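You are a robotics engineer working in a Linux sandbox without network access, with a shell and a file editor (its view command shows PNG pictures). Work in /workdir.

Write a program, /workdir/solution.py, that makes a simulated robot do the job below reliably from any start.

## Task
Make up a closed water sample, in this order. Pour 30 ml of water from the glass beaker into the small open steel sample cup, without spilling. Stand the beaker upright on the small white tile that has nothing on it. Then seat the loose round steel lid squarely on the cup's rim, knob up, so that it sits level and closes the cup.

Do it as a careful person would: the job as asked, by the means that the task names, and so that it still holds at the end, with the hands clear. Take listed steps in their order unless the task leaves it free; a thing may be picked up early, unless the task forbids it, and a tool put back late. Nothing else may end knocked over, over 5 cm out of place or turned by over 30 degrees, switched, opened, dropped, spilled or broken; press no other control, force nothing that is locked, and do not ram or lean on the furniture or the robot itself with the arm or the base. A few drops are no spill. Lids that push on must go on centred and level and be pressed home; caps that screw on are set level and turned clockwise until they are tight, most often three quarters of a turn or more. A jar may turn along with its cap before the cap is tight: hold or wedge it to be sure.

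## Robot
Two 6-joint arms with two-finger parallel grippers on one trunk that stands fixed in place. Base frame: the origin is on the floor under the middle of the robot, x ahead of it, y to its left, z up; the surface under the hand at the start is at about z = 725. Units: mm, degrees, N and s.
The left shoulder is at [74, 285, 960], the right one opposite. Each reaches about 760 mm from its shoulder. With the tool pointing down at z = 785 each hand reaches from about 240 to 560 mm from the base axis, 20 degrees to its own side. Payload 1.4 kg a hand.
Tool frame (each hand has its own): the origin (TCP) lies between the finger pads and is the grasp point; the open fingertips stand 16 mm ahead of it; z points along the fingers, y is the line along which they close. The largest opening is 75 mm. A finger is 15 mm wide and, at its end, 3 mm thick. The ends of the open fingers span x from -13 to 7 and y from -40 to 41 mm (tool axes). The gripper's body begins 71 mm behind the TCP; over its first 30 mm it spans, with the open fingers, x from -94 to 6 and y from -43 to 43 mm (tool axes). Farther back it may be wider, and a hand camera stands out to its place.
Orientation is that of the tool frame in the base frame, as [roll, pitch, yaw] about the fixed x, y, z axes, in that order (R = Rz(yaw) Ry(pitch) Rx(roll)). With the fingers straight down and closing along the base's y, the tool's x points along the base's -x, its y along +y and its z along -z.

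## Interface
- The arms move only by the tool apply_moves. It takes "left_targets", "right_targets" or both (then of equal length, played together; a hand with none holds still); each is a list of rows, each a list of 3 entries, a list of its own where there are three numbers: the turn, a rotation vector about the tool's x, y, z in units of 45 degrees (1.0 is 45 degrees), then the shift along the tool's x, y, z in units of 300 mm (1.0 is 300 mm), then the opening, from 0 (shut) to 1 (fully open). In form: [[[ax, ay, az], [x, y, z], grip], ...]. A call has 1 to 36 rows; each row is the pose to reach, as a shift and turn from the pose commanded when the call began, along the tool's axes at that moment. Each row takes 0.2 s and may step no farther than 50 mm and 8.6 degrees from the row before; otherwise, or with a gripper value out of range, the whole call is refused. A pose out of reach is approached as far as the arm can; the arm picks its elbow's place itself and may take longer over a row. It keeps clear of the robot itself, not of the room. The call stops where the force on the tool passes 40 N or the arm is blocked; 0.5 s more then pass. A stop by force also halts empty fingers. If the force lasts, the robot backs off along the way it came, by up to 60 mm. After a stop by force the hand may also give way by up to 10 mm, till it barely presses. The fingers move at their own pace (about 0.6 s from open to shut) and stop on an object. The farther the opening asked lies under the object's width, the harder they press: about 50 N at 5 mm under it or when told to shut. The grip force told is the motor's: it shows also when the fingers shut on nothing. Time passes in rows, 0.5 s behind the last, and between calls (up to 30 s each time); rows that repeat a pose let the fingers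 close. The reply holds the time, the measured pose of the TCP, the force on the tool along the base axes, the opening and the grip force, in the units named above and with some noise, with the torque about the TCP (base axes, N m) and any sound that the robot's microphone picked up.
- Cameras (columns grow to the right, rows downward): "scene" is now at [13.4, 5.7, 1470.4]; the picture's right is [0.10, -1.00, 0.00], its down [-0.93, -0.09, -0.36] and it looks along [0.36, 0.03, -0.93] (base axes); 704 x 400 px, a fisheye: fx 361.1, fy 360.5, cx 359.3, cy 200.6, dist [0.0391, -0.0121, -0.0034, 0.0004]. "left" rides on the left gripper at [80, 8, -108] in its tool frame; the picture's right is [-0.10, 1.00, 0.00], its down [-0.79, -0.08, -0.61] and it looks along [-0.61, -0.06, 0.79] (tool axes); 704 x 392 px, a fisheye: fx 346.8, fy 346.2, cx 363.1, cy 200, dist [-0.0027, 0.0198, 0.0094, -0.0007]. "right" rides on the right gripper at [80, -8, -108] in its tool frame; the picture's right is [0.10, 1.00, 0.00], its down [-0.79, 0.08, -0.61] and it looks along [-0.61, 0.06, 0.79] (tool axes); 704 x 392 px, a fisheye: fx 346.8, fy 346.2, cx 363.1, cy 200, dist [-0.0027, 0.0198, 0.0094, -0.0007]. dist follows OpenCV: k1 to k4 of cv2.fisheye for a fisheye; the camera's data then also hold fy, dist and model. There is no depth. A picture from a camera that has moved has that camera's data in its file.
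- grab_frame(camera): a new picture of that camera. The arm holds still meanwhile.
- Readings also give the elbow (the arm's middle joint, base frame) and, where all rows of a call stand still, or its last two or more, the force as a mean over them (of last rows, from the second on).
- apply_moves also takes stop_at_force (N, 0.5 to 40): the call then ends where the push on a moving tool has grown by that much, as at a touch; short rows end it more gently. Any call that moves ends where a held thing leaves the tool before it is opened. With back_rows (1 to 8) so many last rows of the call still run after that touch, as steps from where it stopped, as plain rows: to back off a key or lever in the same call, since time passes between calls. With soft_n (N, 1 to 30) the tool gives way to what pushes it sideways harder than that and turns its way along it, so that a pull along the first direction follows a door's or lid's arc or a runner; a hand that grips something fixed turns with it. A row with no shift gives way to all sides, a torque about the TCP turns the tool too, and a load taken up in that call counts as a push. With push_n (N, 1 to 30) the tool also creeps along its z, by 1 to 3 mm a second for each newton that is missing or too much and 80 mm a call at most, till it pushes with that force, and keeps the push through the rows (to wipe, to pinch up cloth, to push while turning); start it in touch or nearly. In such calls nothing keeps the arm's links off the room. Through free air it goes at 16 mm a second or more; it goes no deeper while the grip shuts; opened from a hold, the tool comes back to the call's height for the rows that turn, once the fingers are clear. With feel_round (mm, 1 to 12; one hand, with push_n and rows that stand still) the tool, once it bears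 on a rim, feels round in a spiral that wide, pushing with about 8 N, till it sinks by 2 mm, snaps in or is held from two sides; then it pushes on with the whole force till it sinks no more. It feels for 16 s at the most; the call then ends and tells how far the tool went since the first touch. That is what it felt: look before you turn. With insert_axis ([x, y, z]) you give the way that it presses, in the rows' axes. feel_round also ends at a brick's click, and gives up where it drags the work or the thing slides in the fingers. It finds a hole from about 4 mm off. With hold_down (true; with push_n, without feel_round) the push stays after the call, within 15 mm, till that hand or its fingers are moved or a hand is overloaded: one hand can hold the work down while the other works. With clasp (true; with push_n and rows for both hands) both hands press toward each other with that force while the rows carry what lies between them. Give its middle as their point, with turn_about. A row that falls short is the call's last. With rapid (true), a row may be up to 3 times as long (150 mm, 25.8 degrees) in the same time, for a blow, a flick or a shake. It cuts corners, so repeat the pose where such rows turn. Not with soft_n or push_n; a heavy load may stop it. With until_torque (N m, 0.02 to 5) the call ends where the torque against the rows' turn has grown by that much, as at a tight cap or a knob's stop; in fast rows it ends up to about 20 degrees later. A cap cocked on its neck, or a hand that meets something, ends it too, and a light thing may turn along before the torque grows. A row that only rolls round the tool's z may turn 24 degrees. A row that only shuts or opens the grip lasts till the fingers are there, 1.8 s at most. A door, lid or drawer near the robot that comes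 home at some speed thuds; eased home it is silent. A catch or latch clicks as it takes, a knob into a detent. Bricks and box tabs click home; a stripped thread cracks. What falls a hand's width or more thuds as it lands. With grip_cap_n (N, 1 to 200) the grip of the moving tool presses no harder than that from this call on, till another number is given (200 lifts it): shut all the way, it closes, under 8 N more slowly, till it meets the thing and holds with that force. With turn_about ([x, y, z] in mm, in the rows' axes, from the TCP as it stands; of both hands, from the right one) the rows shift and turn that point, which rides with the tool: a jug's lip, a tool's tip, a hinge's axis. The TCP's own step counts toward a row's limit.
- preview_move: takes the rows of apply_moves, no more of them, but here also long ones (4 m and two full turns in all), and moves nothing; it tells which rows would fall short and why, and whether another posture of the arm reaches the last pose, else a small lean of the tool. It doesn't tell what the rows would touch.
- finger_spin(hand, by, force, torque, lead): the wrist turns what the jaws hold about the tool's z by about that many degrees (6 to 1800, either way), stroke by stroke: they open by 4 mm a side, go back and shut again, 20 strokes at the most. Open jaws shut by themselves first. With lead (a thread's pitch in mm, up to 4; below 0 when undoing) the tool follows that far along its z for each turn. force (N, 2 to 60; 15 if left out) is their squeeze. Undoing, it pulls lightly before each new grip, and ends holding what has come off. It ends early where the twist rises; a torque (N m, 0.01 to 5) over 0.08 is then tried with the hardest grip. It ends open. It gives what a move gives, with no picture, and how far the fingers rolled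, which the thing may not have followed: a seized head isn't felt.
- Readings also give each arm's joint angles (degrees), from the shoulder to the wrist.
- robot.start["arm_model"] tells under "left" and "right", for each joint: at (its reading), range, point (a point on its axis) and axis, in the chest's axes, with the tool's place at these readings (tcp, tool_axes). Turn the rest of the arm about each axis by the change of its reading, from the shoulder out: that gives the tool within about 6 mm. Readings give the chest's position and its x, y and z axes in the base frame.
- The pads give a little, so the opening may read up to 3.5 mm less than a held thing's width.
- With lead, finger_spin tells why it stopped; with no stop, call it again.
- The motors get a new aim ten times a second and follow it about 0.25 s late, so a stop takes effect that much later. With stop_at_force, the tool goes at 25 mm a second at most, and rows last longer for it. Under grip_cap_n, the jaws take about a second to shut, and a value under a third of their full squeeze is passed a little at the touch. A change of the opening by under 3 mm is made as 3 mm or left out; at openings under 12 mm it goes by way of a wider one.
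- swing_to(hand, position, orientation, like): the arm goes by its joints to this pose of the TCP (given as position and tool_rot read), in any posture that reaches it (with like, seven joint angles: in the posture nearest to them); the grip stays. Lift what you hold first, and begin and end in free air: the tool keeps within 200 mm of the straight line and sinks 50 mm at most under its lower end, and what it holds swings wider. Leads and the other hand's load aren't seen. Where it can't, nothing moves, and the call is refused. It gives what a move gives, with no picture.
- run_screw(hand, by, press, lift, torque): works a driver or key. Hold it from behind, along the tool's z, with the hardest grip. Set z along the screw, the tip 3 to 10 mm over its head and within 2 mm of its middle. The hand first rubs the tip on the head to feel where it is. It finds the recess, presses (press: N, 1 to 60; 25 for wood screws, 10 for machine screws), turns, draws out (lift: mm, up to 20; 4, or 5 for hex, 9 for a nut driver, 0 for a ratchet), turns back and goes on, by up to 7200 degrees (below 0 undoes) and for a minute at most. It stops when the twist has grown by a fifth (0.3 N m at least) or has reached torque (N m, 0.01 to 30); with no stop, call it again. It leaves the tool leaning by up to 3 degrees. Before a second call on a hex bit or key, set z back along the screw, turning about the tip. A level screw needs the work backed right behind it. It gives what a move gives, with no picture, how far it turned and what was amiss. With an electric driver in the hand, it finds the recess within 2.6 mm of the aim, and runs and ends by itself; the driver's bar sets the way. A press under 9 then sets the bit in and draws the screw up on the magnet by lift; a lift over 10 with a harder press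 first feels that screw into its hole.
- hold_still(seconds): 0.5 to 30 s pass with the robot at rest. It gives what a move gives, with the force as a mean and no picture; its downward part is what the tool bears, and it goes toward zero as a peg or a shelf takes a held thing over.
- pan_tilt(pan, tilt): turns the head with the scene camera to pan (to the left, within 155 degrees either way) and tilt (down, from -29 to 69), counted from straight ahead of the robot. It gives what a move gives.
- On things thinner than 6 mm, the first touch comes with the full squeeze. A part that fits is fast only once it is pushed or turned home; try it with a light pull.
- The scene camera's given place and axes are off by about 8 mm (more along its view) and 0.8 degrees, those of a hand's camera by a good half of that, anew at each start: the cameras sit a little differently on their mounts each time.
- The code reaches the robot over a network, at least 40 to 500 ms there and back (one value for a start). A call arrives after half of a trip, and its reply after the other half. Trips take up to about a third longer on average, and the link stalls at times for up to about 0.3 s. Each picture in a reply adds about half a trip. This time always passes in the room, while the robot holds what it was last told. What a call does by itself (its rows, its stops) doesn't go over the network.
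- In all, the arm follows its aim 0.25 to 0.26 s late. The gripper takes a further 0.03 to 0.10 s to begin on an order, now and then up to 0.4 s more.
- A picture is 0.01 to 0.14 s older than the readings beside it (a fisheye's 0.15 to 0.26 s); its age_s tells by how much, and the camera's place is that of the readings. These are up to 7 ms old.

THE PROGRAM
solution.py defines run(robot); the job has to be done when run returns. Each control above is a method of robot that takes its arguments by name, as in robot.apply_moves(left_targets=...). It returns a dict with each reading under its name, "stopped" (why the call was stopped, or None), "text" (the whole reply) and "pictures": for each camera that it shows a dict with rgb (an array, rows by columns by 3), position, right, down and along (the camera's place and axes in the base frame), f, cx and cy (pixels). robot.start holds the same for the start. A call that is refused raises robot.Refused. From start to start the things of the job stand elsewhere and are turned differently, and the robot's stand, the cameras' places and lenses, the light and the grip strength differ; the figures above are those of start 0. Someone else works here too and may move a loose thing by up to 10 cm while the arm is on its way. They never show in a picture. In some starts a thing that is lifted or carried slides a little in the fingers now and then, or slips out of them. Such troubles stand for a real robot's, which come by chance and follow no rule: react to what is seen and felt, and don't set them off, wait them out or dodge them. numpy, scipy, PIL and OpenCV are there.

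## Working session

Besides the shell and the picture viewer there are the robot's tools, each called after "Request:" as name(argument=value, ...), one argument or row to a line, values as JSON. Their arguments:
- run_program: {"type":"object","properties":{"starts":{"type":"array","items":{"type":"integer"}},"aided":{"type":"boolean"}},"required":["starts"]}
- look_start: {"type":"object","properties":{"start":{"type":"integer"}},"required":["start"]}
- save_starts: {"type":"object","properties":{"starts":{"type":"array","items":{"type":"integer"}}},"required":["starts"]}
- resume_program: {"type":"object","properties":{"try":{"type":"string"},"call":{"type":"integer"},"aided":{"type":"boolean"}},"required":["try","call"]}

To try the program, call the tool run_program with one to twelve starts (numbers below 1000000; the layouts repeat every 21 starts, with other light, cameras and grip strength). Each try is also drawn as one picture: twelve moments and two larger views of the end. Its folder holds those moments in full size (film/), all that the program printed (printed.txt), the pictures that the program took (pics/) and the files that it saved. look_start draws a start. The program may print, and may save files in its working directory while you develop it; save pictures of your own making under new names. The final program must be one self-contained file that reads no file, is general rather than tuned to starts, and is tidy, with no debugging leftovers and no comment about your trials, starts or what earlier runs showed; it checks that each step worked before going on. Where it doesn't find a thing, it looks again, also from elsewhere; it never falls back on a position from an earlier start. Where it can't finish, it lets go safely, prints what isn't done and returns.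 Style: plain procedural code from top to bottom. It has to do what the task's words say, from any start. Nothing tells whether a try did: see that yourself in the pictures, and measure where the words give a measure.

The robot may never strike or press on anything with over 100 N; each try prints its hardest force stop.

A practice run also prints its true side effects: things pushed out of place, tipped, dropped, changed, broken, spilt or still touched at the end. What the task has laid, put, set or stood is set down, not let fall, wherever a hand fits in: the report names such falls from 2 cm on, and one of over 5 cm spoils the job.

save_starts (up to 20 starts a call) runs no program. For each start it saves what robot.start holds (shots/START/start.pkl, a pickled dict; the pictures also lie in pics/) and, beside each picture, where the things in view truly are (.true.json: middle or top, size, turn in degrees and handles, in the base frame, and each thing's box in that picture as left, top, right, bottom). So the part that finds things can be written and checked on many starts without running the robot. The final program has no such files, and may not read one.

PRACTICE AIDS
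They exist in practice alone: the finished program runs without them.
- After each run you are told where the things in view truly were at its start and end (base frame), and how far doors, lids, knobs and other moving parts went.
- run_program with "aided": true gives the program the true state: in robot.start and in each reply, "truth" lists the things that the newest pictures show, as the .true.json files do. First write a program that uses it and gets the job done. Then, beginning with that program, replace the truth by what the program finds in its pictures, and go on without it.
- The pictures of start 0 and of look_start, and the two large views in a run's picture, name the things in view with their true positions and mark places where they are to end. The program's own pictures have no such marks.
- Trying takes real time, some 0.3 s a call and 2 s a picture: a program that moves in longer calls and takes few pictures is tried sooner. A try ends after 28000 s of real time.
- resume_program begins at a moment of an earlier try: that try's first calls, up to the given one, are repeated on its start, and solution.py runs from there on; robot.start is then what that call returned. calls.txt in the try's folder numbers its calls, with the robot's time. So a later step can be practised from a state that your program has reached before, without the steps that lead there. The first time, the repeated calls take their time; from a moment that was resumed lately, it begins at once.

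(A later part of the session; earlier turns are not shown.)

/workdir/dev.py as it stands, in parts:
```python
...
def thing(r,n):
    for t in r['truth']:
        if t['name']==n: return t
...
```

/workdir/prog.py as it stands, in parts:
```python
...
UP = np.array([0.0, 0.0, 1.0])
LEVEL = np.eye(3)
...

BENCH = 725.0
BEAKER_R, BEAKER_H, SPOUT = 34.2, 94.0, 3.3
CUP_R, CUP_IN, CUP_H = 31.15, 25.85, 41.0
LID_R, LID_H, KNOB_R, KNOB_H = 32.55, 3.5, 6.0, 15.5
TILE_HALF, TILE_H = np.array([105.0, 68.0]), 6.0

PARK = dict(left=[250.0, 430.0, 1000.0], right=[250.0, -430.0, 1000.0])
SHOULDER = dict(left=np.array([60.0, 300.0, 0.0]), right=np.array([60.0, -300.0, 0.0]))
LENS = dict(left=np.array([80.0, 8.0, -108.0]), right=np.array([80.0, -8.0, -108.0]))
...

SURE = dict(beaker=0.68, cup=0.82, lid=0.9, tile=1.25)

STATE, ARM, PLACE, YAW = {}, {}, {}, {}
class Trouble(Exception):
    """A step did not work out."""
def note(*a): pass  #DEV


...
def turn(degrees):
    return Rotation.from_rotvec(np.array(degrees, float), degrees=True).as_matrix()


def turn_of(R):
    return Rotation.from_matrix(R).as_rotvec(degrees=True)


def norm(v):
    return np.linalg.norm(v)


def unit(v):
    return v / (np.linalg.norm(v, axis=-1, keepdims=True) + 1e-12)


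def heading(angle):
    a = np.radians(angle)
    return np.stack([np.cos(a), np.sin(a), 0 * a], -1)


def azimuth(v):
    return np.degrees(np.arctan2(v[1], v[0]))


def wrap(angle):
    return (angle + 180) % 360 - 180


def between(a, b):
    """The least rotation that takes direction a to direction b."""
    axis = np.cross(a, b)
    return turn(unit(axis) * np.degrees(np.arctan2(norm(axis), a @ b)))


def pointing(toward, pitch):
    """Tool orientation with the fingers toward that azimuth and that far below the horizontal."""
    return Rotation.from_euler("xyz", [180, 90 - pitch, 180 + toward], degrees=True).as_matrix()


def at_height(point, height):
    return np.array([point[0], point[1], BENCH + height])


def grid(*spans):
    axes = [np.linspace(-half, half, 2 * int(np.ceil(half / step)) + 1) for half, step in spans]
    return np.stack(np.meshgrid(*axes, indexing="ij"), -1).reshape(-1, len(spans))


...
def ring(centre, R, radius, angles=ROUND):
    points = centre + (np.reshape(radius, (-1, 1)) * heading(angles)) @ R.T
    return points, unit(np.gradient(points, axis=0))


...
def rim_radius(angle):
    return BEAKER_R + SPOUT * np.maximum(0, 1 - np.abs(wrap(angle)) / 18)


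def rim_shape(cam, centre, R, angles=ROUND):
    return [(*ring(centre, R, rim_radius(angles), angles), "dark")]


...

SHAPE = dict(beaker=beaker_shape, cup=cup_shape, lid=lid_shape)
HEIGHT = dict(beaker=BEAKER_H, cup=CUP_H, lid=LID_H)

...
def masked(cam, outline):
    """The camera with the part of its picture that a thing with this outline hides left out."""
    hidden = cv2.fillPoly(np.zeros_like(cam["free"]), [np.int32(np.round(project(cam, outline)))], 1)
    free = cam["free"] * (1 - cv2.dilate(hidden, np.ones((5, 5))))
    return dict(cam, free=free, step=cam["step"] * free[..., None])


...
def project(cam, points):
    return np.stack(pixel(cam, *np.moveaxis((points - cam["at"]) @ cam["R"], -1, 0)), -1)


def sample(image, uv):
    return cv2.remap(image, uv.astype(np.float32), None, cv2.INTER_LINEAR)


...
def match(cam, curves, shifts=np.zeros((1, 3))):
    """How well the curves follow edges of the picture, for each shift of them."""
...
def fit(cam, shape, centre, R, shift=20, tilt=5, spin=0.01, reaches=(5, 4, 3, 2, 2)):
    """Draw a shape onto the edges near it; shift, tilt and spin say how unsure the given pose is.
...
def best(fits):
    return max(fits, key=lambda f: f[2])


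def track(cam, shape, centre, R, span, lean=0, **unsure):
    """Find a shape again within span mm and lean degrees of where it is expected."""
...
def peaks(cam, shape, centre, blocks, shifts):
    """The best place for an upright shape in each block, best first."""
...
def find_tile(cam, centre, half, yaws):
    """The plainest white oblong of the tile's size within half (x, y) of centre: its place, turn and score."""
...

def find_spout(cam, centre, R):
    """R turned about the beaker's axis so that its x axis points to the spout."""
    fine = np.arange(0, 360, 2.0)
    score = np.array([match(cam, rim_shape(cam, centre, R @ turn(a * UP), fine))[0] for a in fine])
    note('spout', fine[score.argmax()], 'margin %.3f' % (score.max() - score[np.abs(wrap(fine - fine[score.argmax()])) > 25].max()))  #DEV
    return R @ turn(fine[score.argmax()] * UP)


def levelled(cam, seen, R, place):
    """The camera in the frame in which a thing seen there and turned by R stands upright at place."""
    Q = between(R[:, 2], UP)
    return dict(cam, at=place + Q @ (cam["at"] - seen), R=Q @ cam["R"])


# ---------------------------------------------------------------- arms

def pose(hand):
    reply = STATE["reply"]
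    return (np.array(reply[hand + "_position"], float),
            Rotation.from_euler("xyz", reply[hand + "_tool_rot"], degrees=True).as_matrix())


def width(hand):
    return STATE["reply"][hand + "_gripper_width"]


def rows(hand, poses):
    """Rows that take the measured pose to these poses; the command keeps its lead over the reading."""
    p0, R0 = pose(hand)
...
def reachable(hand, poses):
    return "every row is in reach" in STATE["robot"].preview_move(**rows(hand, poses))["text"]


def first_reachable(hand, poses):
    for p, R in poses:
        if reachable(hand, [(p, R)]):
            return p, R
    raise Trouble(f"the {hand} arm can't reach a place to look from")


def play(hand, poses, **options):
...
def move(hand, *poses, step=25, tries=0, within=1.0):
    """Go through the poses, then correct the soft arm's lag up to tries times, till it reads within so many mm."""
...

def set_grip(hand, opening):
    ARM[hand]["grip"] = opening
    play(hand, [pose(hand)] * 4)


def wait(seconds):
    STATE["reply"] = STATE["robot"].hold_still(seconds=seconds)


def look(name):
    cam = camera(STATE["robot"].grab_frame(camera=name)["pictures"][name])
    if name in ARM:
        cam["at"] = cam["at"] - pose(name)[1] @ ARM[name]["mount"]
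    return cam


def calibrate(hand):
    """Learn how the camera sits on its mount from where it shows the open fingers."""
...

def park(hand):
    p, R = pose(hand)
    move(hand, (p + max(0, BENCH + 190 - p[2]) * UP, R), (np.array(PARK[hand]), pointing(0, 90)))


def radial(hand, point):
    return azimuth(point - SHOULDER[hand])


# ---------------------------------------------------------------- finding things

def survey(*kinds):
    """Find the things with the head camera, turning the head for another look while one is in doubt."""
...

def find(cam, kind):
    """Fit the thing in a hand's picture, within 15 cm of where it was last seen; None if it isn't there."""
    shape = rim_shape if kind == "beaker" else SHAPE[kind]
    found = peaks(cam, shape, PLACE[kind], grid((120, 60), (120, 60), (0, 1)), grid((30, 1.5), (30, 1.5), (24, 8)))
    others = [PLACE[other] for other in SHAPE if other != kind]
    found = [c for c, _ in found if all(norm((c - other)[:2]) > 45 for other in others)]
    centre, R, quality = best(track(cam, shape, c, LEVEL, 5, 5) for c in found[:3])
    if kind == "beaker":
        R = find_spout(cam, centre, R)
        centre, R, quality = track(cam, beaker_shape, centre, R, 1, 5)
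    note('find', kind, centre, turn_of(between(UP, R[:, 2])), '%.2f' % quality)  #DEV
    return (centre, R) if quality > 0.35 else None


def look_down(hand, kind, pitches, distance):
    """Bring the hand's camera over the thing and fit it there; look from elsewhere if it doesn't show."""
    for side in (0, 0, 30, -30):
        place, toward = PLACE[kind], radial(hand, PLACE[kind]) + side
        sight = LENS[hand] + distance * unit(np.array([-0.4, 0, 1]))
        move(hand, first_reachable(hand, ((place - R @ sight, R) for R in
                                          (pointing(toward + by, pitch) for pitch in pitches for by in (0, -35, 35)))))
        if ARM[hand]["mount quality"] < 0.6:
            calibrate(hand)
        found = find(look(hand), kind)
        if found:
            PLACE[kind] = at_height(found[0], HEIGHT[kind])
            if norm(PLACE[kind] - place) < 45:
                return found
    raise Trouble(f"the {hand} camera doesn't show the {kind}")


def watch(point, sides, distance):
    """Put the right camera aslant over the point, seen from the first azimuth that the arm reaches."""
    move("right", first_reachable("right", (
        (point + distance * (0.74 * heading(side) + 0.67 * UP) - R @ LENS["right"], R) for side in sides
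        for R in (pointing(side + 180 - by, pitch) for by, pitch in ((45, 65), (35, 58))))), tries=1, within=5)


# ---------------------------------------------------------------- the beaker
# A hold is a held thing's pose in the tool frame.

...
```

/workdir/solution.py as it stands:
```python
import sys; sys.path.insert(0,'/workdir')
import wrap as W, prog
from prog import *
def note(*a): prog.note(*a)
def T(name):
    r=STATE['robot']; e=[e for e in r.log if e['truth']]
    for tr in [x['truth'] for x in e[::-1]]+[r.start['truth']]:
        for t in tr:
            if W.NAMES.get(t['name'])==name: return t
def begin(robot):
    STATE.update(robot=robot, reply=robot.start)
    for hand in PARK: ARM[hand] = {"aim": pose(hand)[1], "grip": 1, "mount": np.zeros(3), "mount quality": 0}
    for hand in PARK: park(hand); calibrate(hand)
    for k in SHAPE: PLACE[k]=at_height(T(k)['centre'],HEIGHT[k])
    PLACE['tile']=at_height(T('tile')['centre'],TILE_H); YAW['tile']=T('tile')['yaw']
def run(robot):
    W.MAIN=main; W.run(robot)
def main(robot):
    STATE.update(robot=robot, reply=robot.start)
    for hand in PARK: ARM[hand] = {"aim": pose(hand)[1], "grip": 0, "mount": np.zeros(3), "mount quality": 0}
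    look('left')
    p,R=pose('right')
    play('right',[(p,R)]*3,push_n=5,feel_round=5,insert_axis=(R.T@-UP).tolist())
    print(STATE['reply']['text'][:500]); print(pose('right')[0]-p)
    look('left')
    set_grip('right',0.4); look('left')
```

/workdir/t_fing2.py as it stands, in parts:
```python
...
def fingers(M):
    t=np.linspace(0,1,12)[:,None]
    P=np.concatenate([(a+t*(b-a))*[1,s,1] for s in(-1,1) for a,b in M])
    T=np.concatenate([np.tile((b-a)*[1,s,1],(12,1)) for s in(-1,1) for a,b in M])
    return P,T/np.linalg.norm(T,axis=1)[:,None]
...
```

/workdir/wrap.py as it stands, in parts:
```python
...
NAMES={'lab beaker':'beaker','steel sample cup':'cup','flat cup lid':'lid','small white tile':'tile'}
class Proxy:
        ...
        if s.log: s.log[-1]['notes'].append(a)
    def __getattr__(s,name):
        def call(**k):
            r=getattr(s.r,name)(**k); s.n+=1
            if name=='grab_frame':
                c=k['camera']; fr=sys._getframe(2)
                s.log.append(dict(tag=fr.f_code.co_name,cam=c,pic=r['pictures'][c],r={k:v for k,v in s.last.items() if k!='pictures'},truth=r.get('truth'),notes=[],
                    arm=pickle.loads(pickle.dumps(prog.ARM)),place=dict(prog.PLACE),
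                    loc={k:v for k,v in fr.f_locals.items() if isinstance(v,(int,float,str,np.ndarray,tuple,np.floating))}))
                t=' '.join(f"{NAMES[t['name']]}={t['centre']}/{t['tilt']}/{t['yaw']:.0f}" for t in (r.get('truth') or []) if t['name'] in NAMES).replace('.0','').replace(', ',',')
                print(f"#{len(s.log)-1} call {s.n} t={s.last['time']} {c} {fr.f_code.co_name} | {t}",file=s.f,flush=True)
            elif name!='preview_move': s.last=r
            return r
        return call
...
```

```bash
cd /workdir; python3 - <<'E'
s=open('prog.py').read()
s=s.replace("BEAKER_R, BEAKER_H, SPOUT = 34.2, 94.0, 3.3","BEAKER_R, BEAKER_H, SPOUT = 34.2, 95.0, 3.3")
s=s.replace("CUP_R, CUP_IN, CUP_H = 31.15, 25.85, 41.0","CUP_R, CUP_IN, CUP_H, CUP_FLOOR = 31.2, 25.9, 41.0, 1.0")
s=s.replace("BENCH = 725.0\n","SAMPLE = 30.0\nBENCH = 725.0\n")
s=s.replace('''TILE_HALF, TILE_H = np.array([105.0, 68.0]), 6.0
''','''TILE_HALF, TILE_H = np.array([105.0, 68.0]), 6.0
ML_PER_MM, ML_PER_DEGREE = np.pi * CUP_IN ** 2 / 1000, 4.3
''')
s=s.replace('''SHAPE = dict(beaker=beaker_shape, cup=cup_shape, lid=lid_shape)
HEIGHT = dict(beaker=BEAKER_H, cup=CUP_H, lid=LID_H)''','''SHAPE = dict(beaker=beaker_shape, cup=cup_shape, lid=lid_shape, tile=tile_shape)
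HEIGHT = dict(beaker=BEAKER_H, cup=CUP_H, lid=LID_H, tile=TILE_H)''')
s=s.replace('''SURE = dict(beaker=0.68, cup=0.82, lid=0.9, tile=1.25)
''','''HELD = dict(left="beaker", right="lid")
HELD_WIDTH = dict(left=(63, 74), right=(6, 15))
SURE = dict(beaker=0.68, cup=0.82, lid=0.9, tile=1.25)
''')
a=s.index('def find_spout'); b=s.index('def levelled')
s=s[:a]+'''def find_spout(cam, centre, R):
    """R turned so that its x axis points to the beaker's spout, by the evidence of this and earlier pictures."""
    angles = np.arange(0, 360, 2.0)
    score = np.array([match(cam, rim_shape(cam, centre, R @ turn(a * UP), angles))[0] for a in angles])
    votes = STATE["spout votes"] + score - score.mean()
    note('spout', wrap(angles[score.argmax()]), 'sum', wrap(angles[votes.argmax()]), 'margin %.3f' % (votes.max() - votes[np.abs(wrap(angles - angles[votes.argmax()])) > 25].max()))  #DEV
    STATE["spout votes"] = np.roll(votes, -votes.argmax())
    return R @ turn(angles[votes.argmax()] * UP)


def water_in_cup(cam, known):
    """The amount in the cup, read off the water's edge on the far wall at or above the known amount; or None."""
    depths = max(3.5, known / ML_PER_MM - 1.5) + np.arange(-1.25, 12, 0.25)
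    around = heading(azimuth(PLACE["cup"] - cam["at"]) + np.linspace(-55, 55, 56))
    wall = at_height(PLACE["cup"], CUP_FLOOR) + CUP_IN * around + depths[:, None, None] * UP
    ray = cam["at"] - wall
    mouth = wall + ray * (PLACE["cup"][2] - wall[..., 2:]) / ray[..., 2:]
    visible = (np.linalg.norm(mouth - PLACE["cup"], axis=-1) < CUP_IN - 1.5)[:-10]
    grey = cv2.blur(sample(cam["soft"], project(cam, wall)).mean(-1), (1, 3))
    paler = np.tanh((grey[2:-8] - grey[8:-2]) / 8)
    score = (paler * visible).sum(1) / (visible.sum(1) + 5)
    top = score >= 0.85 * score.max()
    top &= np.abs(np.arange(len(score)) - score.argmax()) < 6
    note('   water %.1f ml score %.2f' % (depths[5:-5][top].mean() * ML_PER_MM if top.any() else -1, score.max()))  #DEV
    return depths[5:-5][top].mean() * ML_PER_MM if score.max() > 0.4 else None


'''+s[b:]
a=s.index('def set_grip'); b=s.index('def wait')
s=s[:a]+'''def set_grip(hand, opening):
    ARM[hand]["grip"] = opening
    play(hand, [pose(hand)] * 4)


def press_down(hand, seconds, **options):
    """Let the hand sink till what it holds bears on something."""
    p = pose(hand)[0]  #DEV
    play(hand, [pose(hand)] * int(5 * seconds), insert_axis=(ARM[hand]["aim"].T @ -UP).tolist(), **options)
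    note('press', pose(hand)[0] - p, STATE['reply'][hand + '_force'], STATE['reply']['stopped'], STATE['reply']['text'].split('head pan')[-1][-330:].replace('\\n', ' '))  #DEV


'''+s[b:]
a=s.index('def park'); b=s.index('def radial')
s=s[:a]+'''def park(hand):
    """Lift the hand and take it to its own side, out of the head camera's view; a held beaker stays upright."""
    p, R = pose(hand)
    if hand == "left" and ARM[hand]["hold"]:
        rest = hand_for(ARM[hand]["hold"], *stand_pose(ARM[hand]["hold"], np.array([380, 330, BENCH]), 0, 90))
        move(hand, (at_height(p, 145), R), rest, step=15)
    else:
        move(hand, (p + max(0, BENCH + 190 - p[2]) * UP, R), (np.array(PARK[hand]), pointing(0, 90)))


'''+s[b:]
a=s.index('def find(cam')
s=s[:a]+'''def find(cam, kind):
    """Fit the thing in a hand's picture, within 15 cm of where it was last seen; None if it isn't there."""
    if kind == "tile":
        centre, R, score = find_tile(cam, PLACE[kind], (130, 130), YAW[kind] + np.arange(-30, 31, 3))
        centre, R, quality = fit(cam, tile_shape, centre, R, spin=5, reaches=(12, 8, 5, 3, 2, 2))
    else:
        shape = rim_shape if kind == "beaker" else SHAPE[kind]
        found = peaks(cam, shape, PLACE[kind], grid((120, 60), (120, 60), (0, 1)), grid((30, 1.5), (30, 1.5), (24, 8)))
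        others = [PLACE[other] for other in ("beaker", "cup", "lid") if other != kind]
        found = [c for c, _ in found if min(norm((c - other)[:2]) for other in others) > 45 or norm(c - PLACE[kind]) < 30]
        centre, R, quality = best(track(cam, shape, c, LEVEL, 5, 4) for c in found[:3])
    note('find', kind, centre, turn_of(between(UP, R[:, 2])), '%.2f' % quality)  #DEV
    if quality < 0.35:
        return None
    PLACE[kind], YAW[kind] = at_height(centre, HEIGHT[kind]), azimuth(R[:, 0])
    return centre, R


def follow(cam, kind, centre, R, span, lean=0, **unsure):
    """Track a thing that should be close to where it was."""
    centre, R, quality = track(cam, SHAPE[kind], centre, R, span, lean, **unsure)
    note('  follow', kind, centre, turn_of(between(UP, R[:, 2])), '%.2f' % quality)  #DEV
    if quality < 0.22:
        raise Trouble(f"the {kind} isn't where it was")
    return centre, R


def hover(hand, place, side, pitches):
    """Bring the hand's camera over a place."""
    toward, sight = radial(hand, place) + side, LENS[hand] + 210 * unit(np.array([-0.4, 0, 1]))
    turns = [pointing(toward + by, pitch) for pitch in pitches for by in (0, -35, 35)]
    move(hand, first_reachable(hand, [(place - R @ sight, R) for R in turns]))
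    if ARM[hand]["mount quality"] < 0.6:
        calibrate(hand)


def look_down(hand, kind, pitches):
    """Fit the thing from above; look again if it has been moved, and from elsewhere if it doesn't show."""
    for side in (0, 0, 30, -30):
        expected = PLACE[kind]
        hover(hand, expected, side, pitches)
        found = find(look(hand), kind)
        if found and norm(PLACE[kind] - expected) < 45:
            return found
    raise Trouble(f"the {hand} camera doesn't show the {kind}")


def watch(kind, point, sides, distance):
    """Put the right camera aslant over the point, at the first azimuth that the arm reaches, and fit the thing."""
    views = [(point + distance * (0.74 * heading(side) + 0.67 * UP), pointing(side + 180 - by, pitch))
             for side in sides for by, pitch in ((55, 67), (48, 60))]
    move("right", first_reachable("right", [(eye - R @ LENS["right"], R) for eye, R in views]), tries=1, within=5)
    for _ in range(2):
        wait(1)
        found = find(look("right"), kind)
        if found:
            return dict(kind=kind, seen=found[0], R=found[1])
    raise Trouble(f"the right camera doesn't show the {kind}")


# ---------------------------------------------------------------- holding
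# A hold is a held thing's pose in the tool frame.

def hold_of(hand_pose, centre, R):
    p, T = hand_pose
    return T.T @ (centre - p), T.T @ R


def hand_for(hold, centre, R):
    T = R @ hold[1].T
    return centre - T @ hold[0], T


def carried(hand):
    p, T = pose(hand)
    return p + T @ ARM[hand]["hold"][0], T @ ARM[hand]["hold"][1]


def gripping(hand):
    return HELD_WIDTH[hand][0] < width(hand) < HELD_WIDTH[hand][1] and ARM[hand]["grip"] == 0


def check_hold(hand):
    """See how the thing now sits in the fingers."""
    if not gripping(hand):
        raise Trouble(f"the {HELD[hand]} isn't in the fingers")
    new = hold_of(pose(hand), *follow(look(hand), HELD[hand], *carried(hand), 12, 4))
    note('hold', new[0], new[0] - ARM[hand]['hold'][0], turn_of(ARM[hand]['hold'][1].T @ new[1]), width(hand))  #DEV
    ARM[hand]["hold"] = new


def pick_up(hand, centre, R, height):
    set_grip(hand, 0)
    if not gripping(hand):
        raise Trouble(f"the fingers didn't close on the {HELD[hand]}")
    p, T = pose(hand)
    ARM[hand].update(hold=hold_of((p, T), centre, R), origin=(p, T))
    move(hand, (p + height * UP, T), step=10, tries=2, within=4)
    check_hold(hand)


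def let_go(hand, away):
    set_grip(hand, 1)
    ARM[hand]["hold"] = None
    p, T = pose(hand)
    move(hand, (p + away, T), step=7)


# ---------------------------------------------------------------- the beaker

def spout_side(hold):
    """The spout's azimuth, counted from the way the fingers point."""
    return -azimuth(hold[1].T[:, 2])


def grasp_pose(centre, R, toward, pitch, back=0, up=0):
    Q = between(UP, R[:, 2])
    return centre + Q @ ((up - 43) * UP - (back + 1) * heading(toward)), Q @ pointing(toward, pitch)


def pour_pose(way, tilt, clear=0):
    """The beaker's pose with its lip over the middle of the cup, as low as its wall allows; or drawn clear of that."""
    lip, toward = way
    R = turn(tilt * heading(toward + 90)) @ turn((toward - lip) * UP)
    above = np.interp(tilt, [0, 20, 40, 50, 60, 70, 90], [115, 100, 52, 38, 28, 22, 17])
    place = PLACE["cup"] + (above + clear) * UP - (2 + clear) * heading(toward)
    return place - R @ (rim_radius(lip) * heading(lip)), R


def stand_pose(hold, spot, toward, gap):
    return spot + (BEAKER_H + gap) * UP, turn((toward + spout_side(hold)) * UP)


def lip_sides(spout):
    """Where the water may leave the rim, best first: at the spout or well away from it, clear of the lower finger."""
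    sides = [side for side in (-35, -45, -25, -55) if abs(wrap(side - spout)) > 40] + [spout] * bool(-60 < spout < -15)
    return sorted(sides, key=lambda side: abs(side + 33))


def plan_pour(hold):
    """Choose the lip and an azimuth to pour toward that lets the right camera look into the cup."""
    spout = spout_side(hold)
    for side in lip_sides(spout):
        for toward in (-118, -128, -138, -105):
            way = wrap(side - spout), toward
            if reachable("left", [hand_for(hold, *pour_pose(way, *step)) for step in ((0, 25), (40, 25), (55, 0), (80, 0))]):
                return way
    return None


def plan_stand(hold):
    """Choose a spot well inside the tile that the arm reaches, and the azimuth to come from."""
    axes = turn(YAW["tile"] * UP)[:, :2]
    near = -np.sign(unit(PLACE["tile"] - SHOULDER["left"]) @ axes)
    for part in (0.2, 0.6, 1.0):
        spot = PLACE["tile"] + axes @ (part * near * (TILE_HALF - BEAKER_R - 12))
        toward = radial("left", spot)
        poses = [stand_pose(hold, spot + 10 * heading(toward), toward, gap) for gap in (45, 0)]
        if reachable("left", [hand_for(hold, *p) for p in poses]):
            return spot, toward
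    return None


def plan_grasp(centre, R):
    """Choose a grasp that keeps the fingers off the spout and allows both the pour and the way to the tile."""
    spout, straight = azimuth(R[:, 0]), radial("left", centre)
    choices = [c for c in straight + np.arange(-65, 41, 5) if abs(abs(wrap(spout - c)) - 90) > 28]
    choices.sort(key=lambda c: abs(c - straight + 10) + 3 * abs([*lip_sides(wrap(spout - c)), 0][0] + 33))
    centre, R = at_height(centre, BEAKER_H), turn(spout * UP)
    for pitch in (35, 32, 45, 56, 65):
        if not plan_stand(hold_of(grasp_pose(centre, R, straight, pitch), centre, R)):
            continue
        for toward in choices:
            poses = [grasp_pose(centre, R, toward, pitch, *offset) for offset in ((52, 55), (52, 0), (0, 0), (0, 90))]
            if reachable("left", poses) and plan_pour(hold_of(poses[2], centre, R)):
                return toward, pitch
    raise Trouble("no grasp of the beaker is within reach")


def take_beaker():
    """Grasp the beaker from the side, steering by the left camera, and lift it."""
    centre, R = look_down("left", "beaker", (85, 75, 65, 55))
    STATE["spout votes"] = 0
    for side, pitches in ((None, None), (-30, (72, 62, 52)), (25, (72, 62, 52))):
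        if pitches:
            hover("left", PLACE["beaker"], side, pitches)
        cam = look("left")
        centre, R, _ = track(cam, rim_shape, centre, R, 14, 4)
        R = find_spout(cam, centre, R)
        centre, R = follow(cam, "beaker", centre, R, 1)
    toward, pitch = plan_grasp(centre, R)
    note('grasp', toward, pitch, 'spout', azimuth(R[:, 0]))  #DEV
    for steeper, back, up, span, within in ((14, 52, 58, 18, 4), (0, 50, 12, 12, 2), (0, 40, 0, 6, 1), (0, 20, 0, 5, 1)):
        move("left", grasp_pose(centre, R, toward, pitch + steeper, back, up), step=15, tries=3, within=within)
        centre, R = follow(look("left"), "beaker", centre, R, span, 2.5, tilt=2)
    move("left", grasp_pose(centre, R, toward, pitch), step=6, tries=2)
    pick_up("left", centre, R, 85)


def steer(view, poses, **how):
    """Move the held beaker through these true poses, allowing for the left arm's error as last seen."""
    shift, twist = view.get("error", (0, LEVEL))
    move("left", *[hand_for(ARM["left"]["hold"], centre + shift, twist @ R) for centre, R in poses], **how)


def sight(view, span, lean=0):
    """Fit the cup or tile and the held beaker in the right camera's picture, and learn the left arm's error.

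    Returns the camera, levelled on the cup or tile, and the beaker's pose in that frame.
    """
    cam = look("right")
    view["seen"], _ = follow(cam, view["kind"], view["seen"], view["R"], 4, tilt=0.01)
    cam = levelled(cam, view["seen"], view["R"], PLACE[view["kind"]])
    shift, twist = view.get("error", (0, LEVEL))
    read, turned = carried("left")
    for span, lean in ((span, lean), (span + 12, 4)):
        centre, R, quality = track(cam, beaker_shape, read - shift, twist.T @ turned, span, lean, tilt=1 + lean)
        note('  sight', centre, 'tilt %.1f' % np.degrees(np.arccos(R[2, 2])), 'error', read - centre, turn_of(between(R[:, 2], turned[:, 2])), '%.2f' % quality)  #DEV
        if quality > 0.25 and gripping("left"):
            view["error"] = read - centre, between(R[:, 2], turned[:, 2])
            return cam, centre, R
    raise Trouble("the beaker isn't where the fingers should hold it")


def trickle(view, way, tilt):
    """Tip the beaker little by little, slower as the cup fills, till the sample is about to be full."""
    step = 0
    while tilt < 86:
        steer(view, [pour_pose(way, tilt)], step=5)
        cam, centre, _ = sight(view, 4)
        before, seen = STATE["poured"], water_in_cup(cam, STATE["poured"])
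        poured = STATE["poured"] = seen or before + ML_PER_DEGREE * step * (before > 0)
        note('TILT', tilt, 'poured', poured, 'lip off', centre - pour_pose(way, tilt)[0])  #DEV
        if poured + 1.2 * max(poured - before, 0) > SAMPLE:
            break
        step = np.clip(0.07 * (SAMPLE - poured) - 0.15 * (poured - before), 0.2, 1.5)
        tilt += step
    return tilt


def pour():
    if not ARM["left"]["hold"]:
        take_beaker()
    set_grip("right", 0)
    for _ in range(3):
        expected, way = PLACE["cup"], plan_pour(ARM["left"]["hold"])
        if not way:
            raise Trouble("the cup is out of reach for pouring")
        note('way', *way, 'side', way[0] + spout_side(ARM['left']['hold']))  #DEV
        steer({}, [pour_pose(way, 0, 25)], step=15, tries=1, within=5)
        view = watch("cup", PLACE["cup"], way[1] + np.array([50, 38, 62, 25]), 230)
        if norm(PLACE["cup"] - expected) < 35:
            break
        park("right")
    check_hold("left")
    tilt = 48
    try:
        steer(view, [pour_pose(way, 20, 25), pour_pose(way, 38, 25)], step=15, tries=1, within=4)
        find_spout(*sight(view, 30, 4))
        steer(view, [pour_pose(way, 43, 8)], step=8, tries=2, within=2)
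        find_spout(*sight(view, 8, 2.5))
        for _ in range(3):
            tilt = trickle(view, way, tilt) - 1.5
            steer(view, [pour_pose(way, tilt - 5, 3), pour_pose(way, tilt - 10, 8)], step=10)
            wait(2)
            STATE["poured"] = water_in_cup(sight(view, 8)[0], STATE["poured"]) or STATE["poured"]
            note('RESULT', STATE['poured'])  #DEV
            if STATE["poured"] > SAMPLE - 2:
                break
            steer(view, [pour_pose(way, tilt - 4)], step=5, tries=1, within=2)
            sight(view, 6)
    finally:
        steer(view, [pour_pose(way, t, 20) for t in (tilt - 12, 20, 0)], step=12)
    water_in_cup(sight(view, 12, 4)[0], STATE["poured"])  #DEV
    if STATE["poured"] < SAMPLE - 3:
        raise Trouble(f"the cup shows only {STATE['poured']:.0f} ml")


def stand_beaker():
    if not ARM["left"]["hold"]:
        take_beaker()
    check_hold("left")
    set_grip("right", 0)
    p, T = pose("right")
    move("right", (p + 50 * UP - 50 * heading(radial("right", p) + 45), T))
    view = watch("tile", PLACE["tile"] + 30 * UP, radial("right", PLACE["tile"]) + np.array([195, 180, 210]), 330)
    plan = plan_stand(ARM["left"]["hold"])
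    if not plan:
        raise Trouble("the tile is out of reach")
    for gap, span, lean, within in ((50, 25, 4, 4), (22, 8, 2.5, 2), (9, 5, 2.5, 2)):
        steer(view, [stand_pose(ARM["left"]["hold"], *plan, gap)], step=15, tries=2, within=within)
        _, centre, R = sight(view, span, lean)
        note('   spot off', centre - stand_pose(ARM["left"]["hold"], *plan, gap)[0])  #DEV
    for _ in range(3):
        press_down("left", 2.5, push_n=3)
        _, centre, R = sight(view, 6)
        if centre[2] < PLACE["tile"][2] + BEAKER_H + 7:
            break
    else:
        raise Trouble("the beaker doesn't come down on the tile")
    let_go("left", 14 * UP - 55 * heading(plan[1]))
    park("left")
    cam = look("right")
    view["seen"], _ = follow(cam, "tile", view["seen"], view["R"], 6, tilt=0.01)
    centre, R = follow(levelled(cam, view["seen"], view["R"], PLACE["tile"]), "beaker", centre, between(R[:, 2], UP) @ R, 12)
    PLACE["beaker"] = centre
    if (np.abs((centre - PLACE["tile"]) @ turn(YAW["tile"] * UP))[:2] > TILE_HALF - BEAKER_R).any():
        raise Trouble("the beaker stands over the tile's edge")


# ---------------------------------------------------------------- the lid

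def knob_pose(centre, R, toward, pitch, up=0):
    T = between(UP, R[:, 2]) @ pointing(toward, pitch)
    return centre + (KNOB_H + up) * R[:, 2] - T @ [0, 0, 11], T


def plan_knob(centre, pitches):
    """The pitch and azimuth with which the fingers reach a knob there, from above it down to it; or None."""
    for pitch in pitches:
        for toward in radial("right", centre) + np.array([0, 25, -25]):
            if reachable("right", [knob_pose(centre, LEVEL, toward, pitch, up) for up in (100, 40, -10)]):
                return toward, pitch
    return None


def take_lid():
    """Grasp the lid's knob, steering by the right camera, and lift it."""
    set_grip("right", 1)
    centre, R = look_down("right", "lid", (70, 60, 82))
    plan = plan_knob(centre, (pitch for pitch in (62, 70, 78, 54) if plan_knob(PLACE["cup"], [pitch])))
    if not plan:
        raise Trouble("the lid is out of reach")
    for up, span in ((32, 14), (12, 6), (2, 5)):
        move("right", knob_pose(centre, R, *plan, up), step=10, tries=2)
        centre, R = follow(look("right"), "lid", centre, R, span, 2.5, tilt=2)
    move("right", knob_pose(centre, R, *plan), step=10, tries=2)
    STATE["knob pitch"] = plan[1]
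    pick_up("right", centre, R, BENCH + 115 - centre[2])


def close_cup():
    if not ARM["right"]["hold"]:
        take_lid()
    cup = None
    for _ in range(3):
        expected, plan = PLACE["cup"], plan_knob(PLACE["cup"], [STATE["knob pitch"]])
        if not plan:
            raise Trouble("the cup is out of reach")
        spin = turn((plan[0] + spout_side(ARM["right"]["hold"])) * UP)
        move("right", hand_for(ARM["right"]["hold"], expected + 75 * UP, spin), step=20, tries=1, within=4)
        check_hold("right")
        cup = find(masked(look("right"), ring(*carried("right"), LID_R)[0]), "cup")
        if cup and norm(PLACE["cup"] - expected) < 30:
            break
    if not cup:
        raise Trouble("the right camera doesn't show the cup")
    cup, upright = cup
    upright = between(UP, upright[:, 2])
    for up in (40, 20):
        move("right", hand_for(ARM["right"]["hold"], cup + up * upright[:, 2], upright @ spin), step=10, tries=2, within=1.5)
        cam = look("right")
        lid = follow(cam, "lid", *carried("right"), 6)
        ARM["right"]["hold"] = hold_of(pose("right"), *lid)
        cup, upright = follow(masked(cam, ring(*lid, LID_R)[0]), "cup", cup, upright, 6, tilt=0.5)
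    move("right", hand_for(ARM["right"]["hold"], cup + 9 * upright[:, 2], upright @ spin), step=5, tries=1)
    look("right")  #DEV
    press_down("right", 0.6, push_n=4, feel_round=6)
    look("right")  #DEV
    let_go("right", 45 * UP)
    PLACE["lid"] = PLACE["cup"]
    lid, R = follow(look("right"), "lid", cup, upright, 12, 4)
    lean, off = norm(turn_of(between(upright[:, 2], R[:, 2]))), norm(((lid - cup) @ upright)[:2])
    note('SEAT lean', lean, 'off', (lid - cup) @ upright)  #DEV
    if lean > 1.8 or off > 10:
        raise Trouble(f"the lid leans by {lean:.0f} degrees and lies {off:.0f} mm from where the cup stood")


# ---------------------------------------------------------------- the job

def regroup(kinds):
    """Clear the hands away, with what they still hold, and look anew for those of the things that lie loose."""
    for hand in ("right", "left"):
        if not gripping(hand):
            let_go(hand, 30 * UP)
        park(hand)
        if not ARM[hand]["hold"]:
            calibrate(hand)
    survey(*(kind for kind in kinds if all(kind != HELD[hand] or not ARM[hand]["hold"] for hand in ARM)))


def put_back(hand):
    """Set a held thing down where it was taken from."""
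    p, T = ARM[hand]["origin"]
    park(hand)
    move(hand, (at_height(p, 145), T), (p + 15 * UP, T), step=12, tries=2, within=3)
    press_down(hand, 3, push_n=3)
    let_go(hand, 60 * UP)


def attempt(step, kinds, fresh):
    """Try a step of the job a few times, each time from a new look at the bench. Tells whether it worked."""
    for _ in range(4):
        try:
            if not fresh:
                regroup(kinds)
            step()
            return True
        except (Trouble, STATE["robot"].Refused) as trouble:
            print(f"{step.__name__}: {trouble}")
            note('TROUBLE', trouble)  #DEV
            fresh = False
    return False


def run(robot):
    STATE.update(robot=robot, reply=robot.start, poured=0)
    for hand in PARK:
        ARM[hand] = {"aim": pose(hand)[1], "grip": 1, "hold": None, "mount": np.zeros(3), "mount quality": 0}
    steps = [("pour the sample", pour, ("beaker", "cup", "lid", "tile")),
             ("stand the beaker on the tile", stand_beaker, ("beaker", "tile")),
             ("seat the lid on the cup", close_cup, ("cup", "lid"))]
    done = 0
    while done < len(steps) and attempt(*steps[done][1:], fresh=done > 0):
        done += 1
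    for hand in ("right", "left"):
        try:
            if ARM[hand]["hold"] and gripping(hand):
                put_back(hand)
            park(hand)
        except (Trouble, robot.Refused) as trouble:
            print(f"clearing the {hand} hand: {trouble}")
    if done < len(steps):
        print("Not done: " + "; ".join(step[0] for step in steps[done:]))
    else:
        print(f"Done: {STATE['poured']:.0f} ml in the closed cup, the beaker on the tile.")
'''
open('prog.py','w').write(s)
w=open('wrap.py').read()
w=w.replace("arm=pickle.loads(pickle.dumps(prog.ARM)),place=dict(prog.PLACE),","arm=pickle.loads(pickle.dumps(prog.ARM)),place=dict(prog.PLACE),view=dict(fr.f_locals.get('view',{})),poured=prog.STATE.get('poured'),")
w=w.replace("""{t['centre']}/{t['tilt']}/{t['yaw']:.0f}" for t in (r.get('truth') or []) if t['name'] in NAMES).replace('.0','').replace(', ',',')""","""{t['centre']}/{t['tilt']}/{t['yaw']:.0f}" for t in (r.get('truth') or []) if t['name'] in NAMES and s.changed(t)).replace('.0','').replace(', ',',')""")
w=w.replace("    def __getattr__","    def changed(s,t):\n        v=(t['centre'],t['tilt'],t['yaw']); c=s.seen.get(t['name'])!=v; s.seen[t['name']]=v; return c\n    def __getattr__").replace("s.n=0\n","s.n=0; s.seen={}\n")
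open('wrap.py','w').write(w)
E
cp wrap.py solution.py; python3 -c "import prog"
```

```text
(no output)
```

Request:
run_program(
  starts=[3],
  aided=true,
)

```text
start 3: the program ran to its end; ended at 283 s after 206 calls; force stops 0; side effects: none; picture: runs/018_start3/film.png
truly, at the start (base frame, mm): lab beaker middle [397.0, 41.0, 772.0], turned 139.0 degrees; steel sample cup middle [332.0, -82.0, 746.0], turned 178.0 degrees; small white tile middle [530.0, -112.0, 728.0], turned 175.0 degrees; flat cup lid middle [451.0, -265.0, 737.0], turned 60.0 degrees; sixth sample cup rim top [332.0, -82.0, 766.0], turned 63.0 degrees; watch glass middle [590.0, -360.0, 730.0], turned -90.0 degrees; test tube middle [565.0, -513.0, 804.0], turned 161.0 degrees; napkin pack middle [669.0, 323.0, 776.0], turned -81.0 degrees; test tube middle [566.0, -543.0, 804.0], turned 161.0 degrees
truly, at the end (base frame, mm): lab beaker middle [527.0, -110.0, 778.0], turned 150.0 degrees; steel sample cup middle [334.0, -81.0, 746.0], turned 175.0 degrees; small white tile middle [530.0, -112.0, 728.0], turned 175.0 degrees; flat cup lid middle [333.0, -82.0, 776.0], turned 99.0 degrees; sixth sample cup rim top [334.0, -81.0, 766.0], turned 60.0 degrees; test tube middle [565.0, -513.0, 804.0], turned 161.0 degrees; test tube middle [566.0, -543.0, 804.0], turned 161.0 degrees; test tube middle [568.0, -573.0, 804.0], turned 161.0 degrees; test tube middle [600.0, -541.0, 804.0], turned 147.0 degrees; test tube middle [575.0, -633.0, 804.0], turned 110.0 degrees; watch glass middle [590.0, -360.0, 730.0], turned -90.0 degrees; test tube middle [606.0, -601.0, 804.0], turned 111.0 degrees
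truly, parts that move: lab balance tare button slides from 0 (shut) to 2 (open) mm: -0 at the start, -0 to -0 on the way, -0 at the end; top drawer slides from 0 (shut) to 455 (open) mm: 0 at the start, 0 to 0 on the way, 0 at the end; lab balance side door slides from 0 (shut) to 108 (open) mm: 0 at the start, 0 to 0 on the way, 0 at the end; second drawer slides from 0 (shut) to 455 (open) mm: 0 at the start, 0 to 0 on the way, 0 at the end
close_cup: the lid isn't where it was
Done: 33 ml in the closed cup, the beaker on the tile.
real 758 s
```

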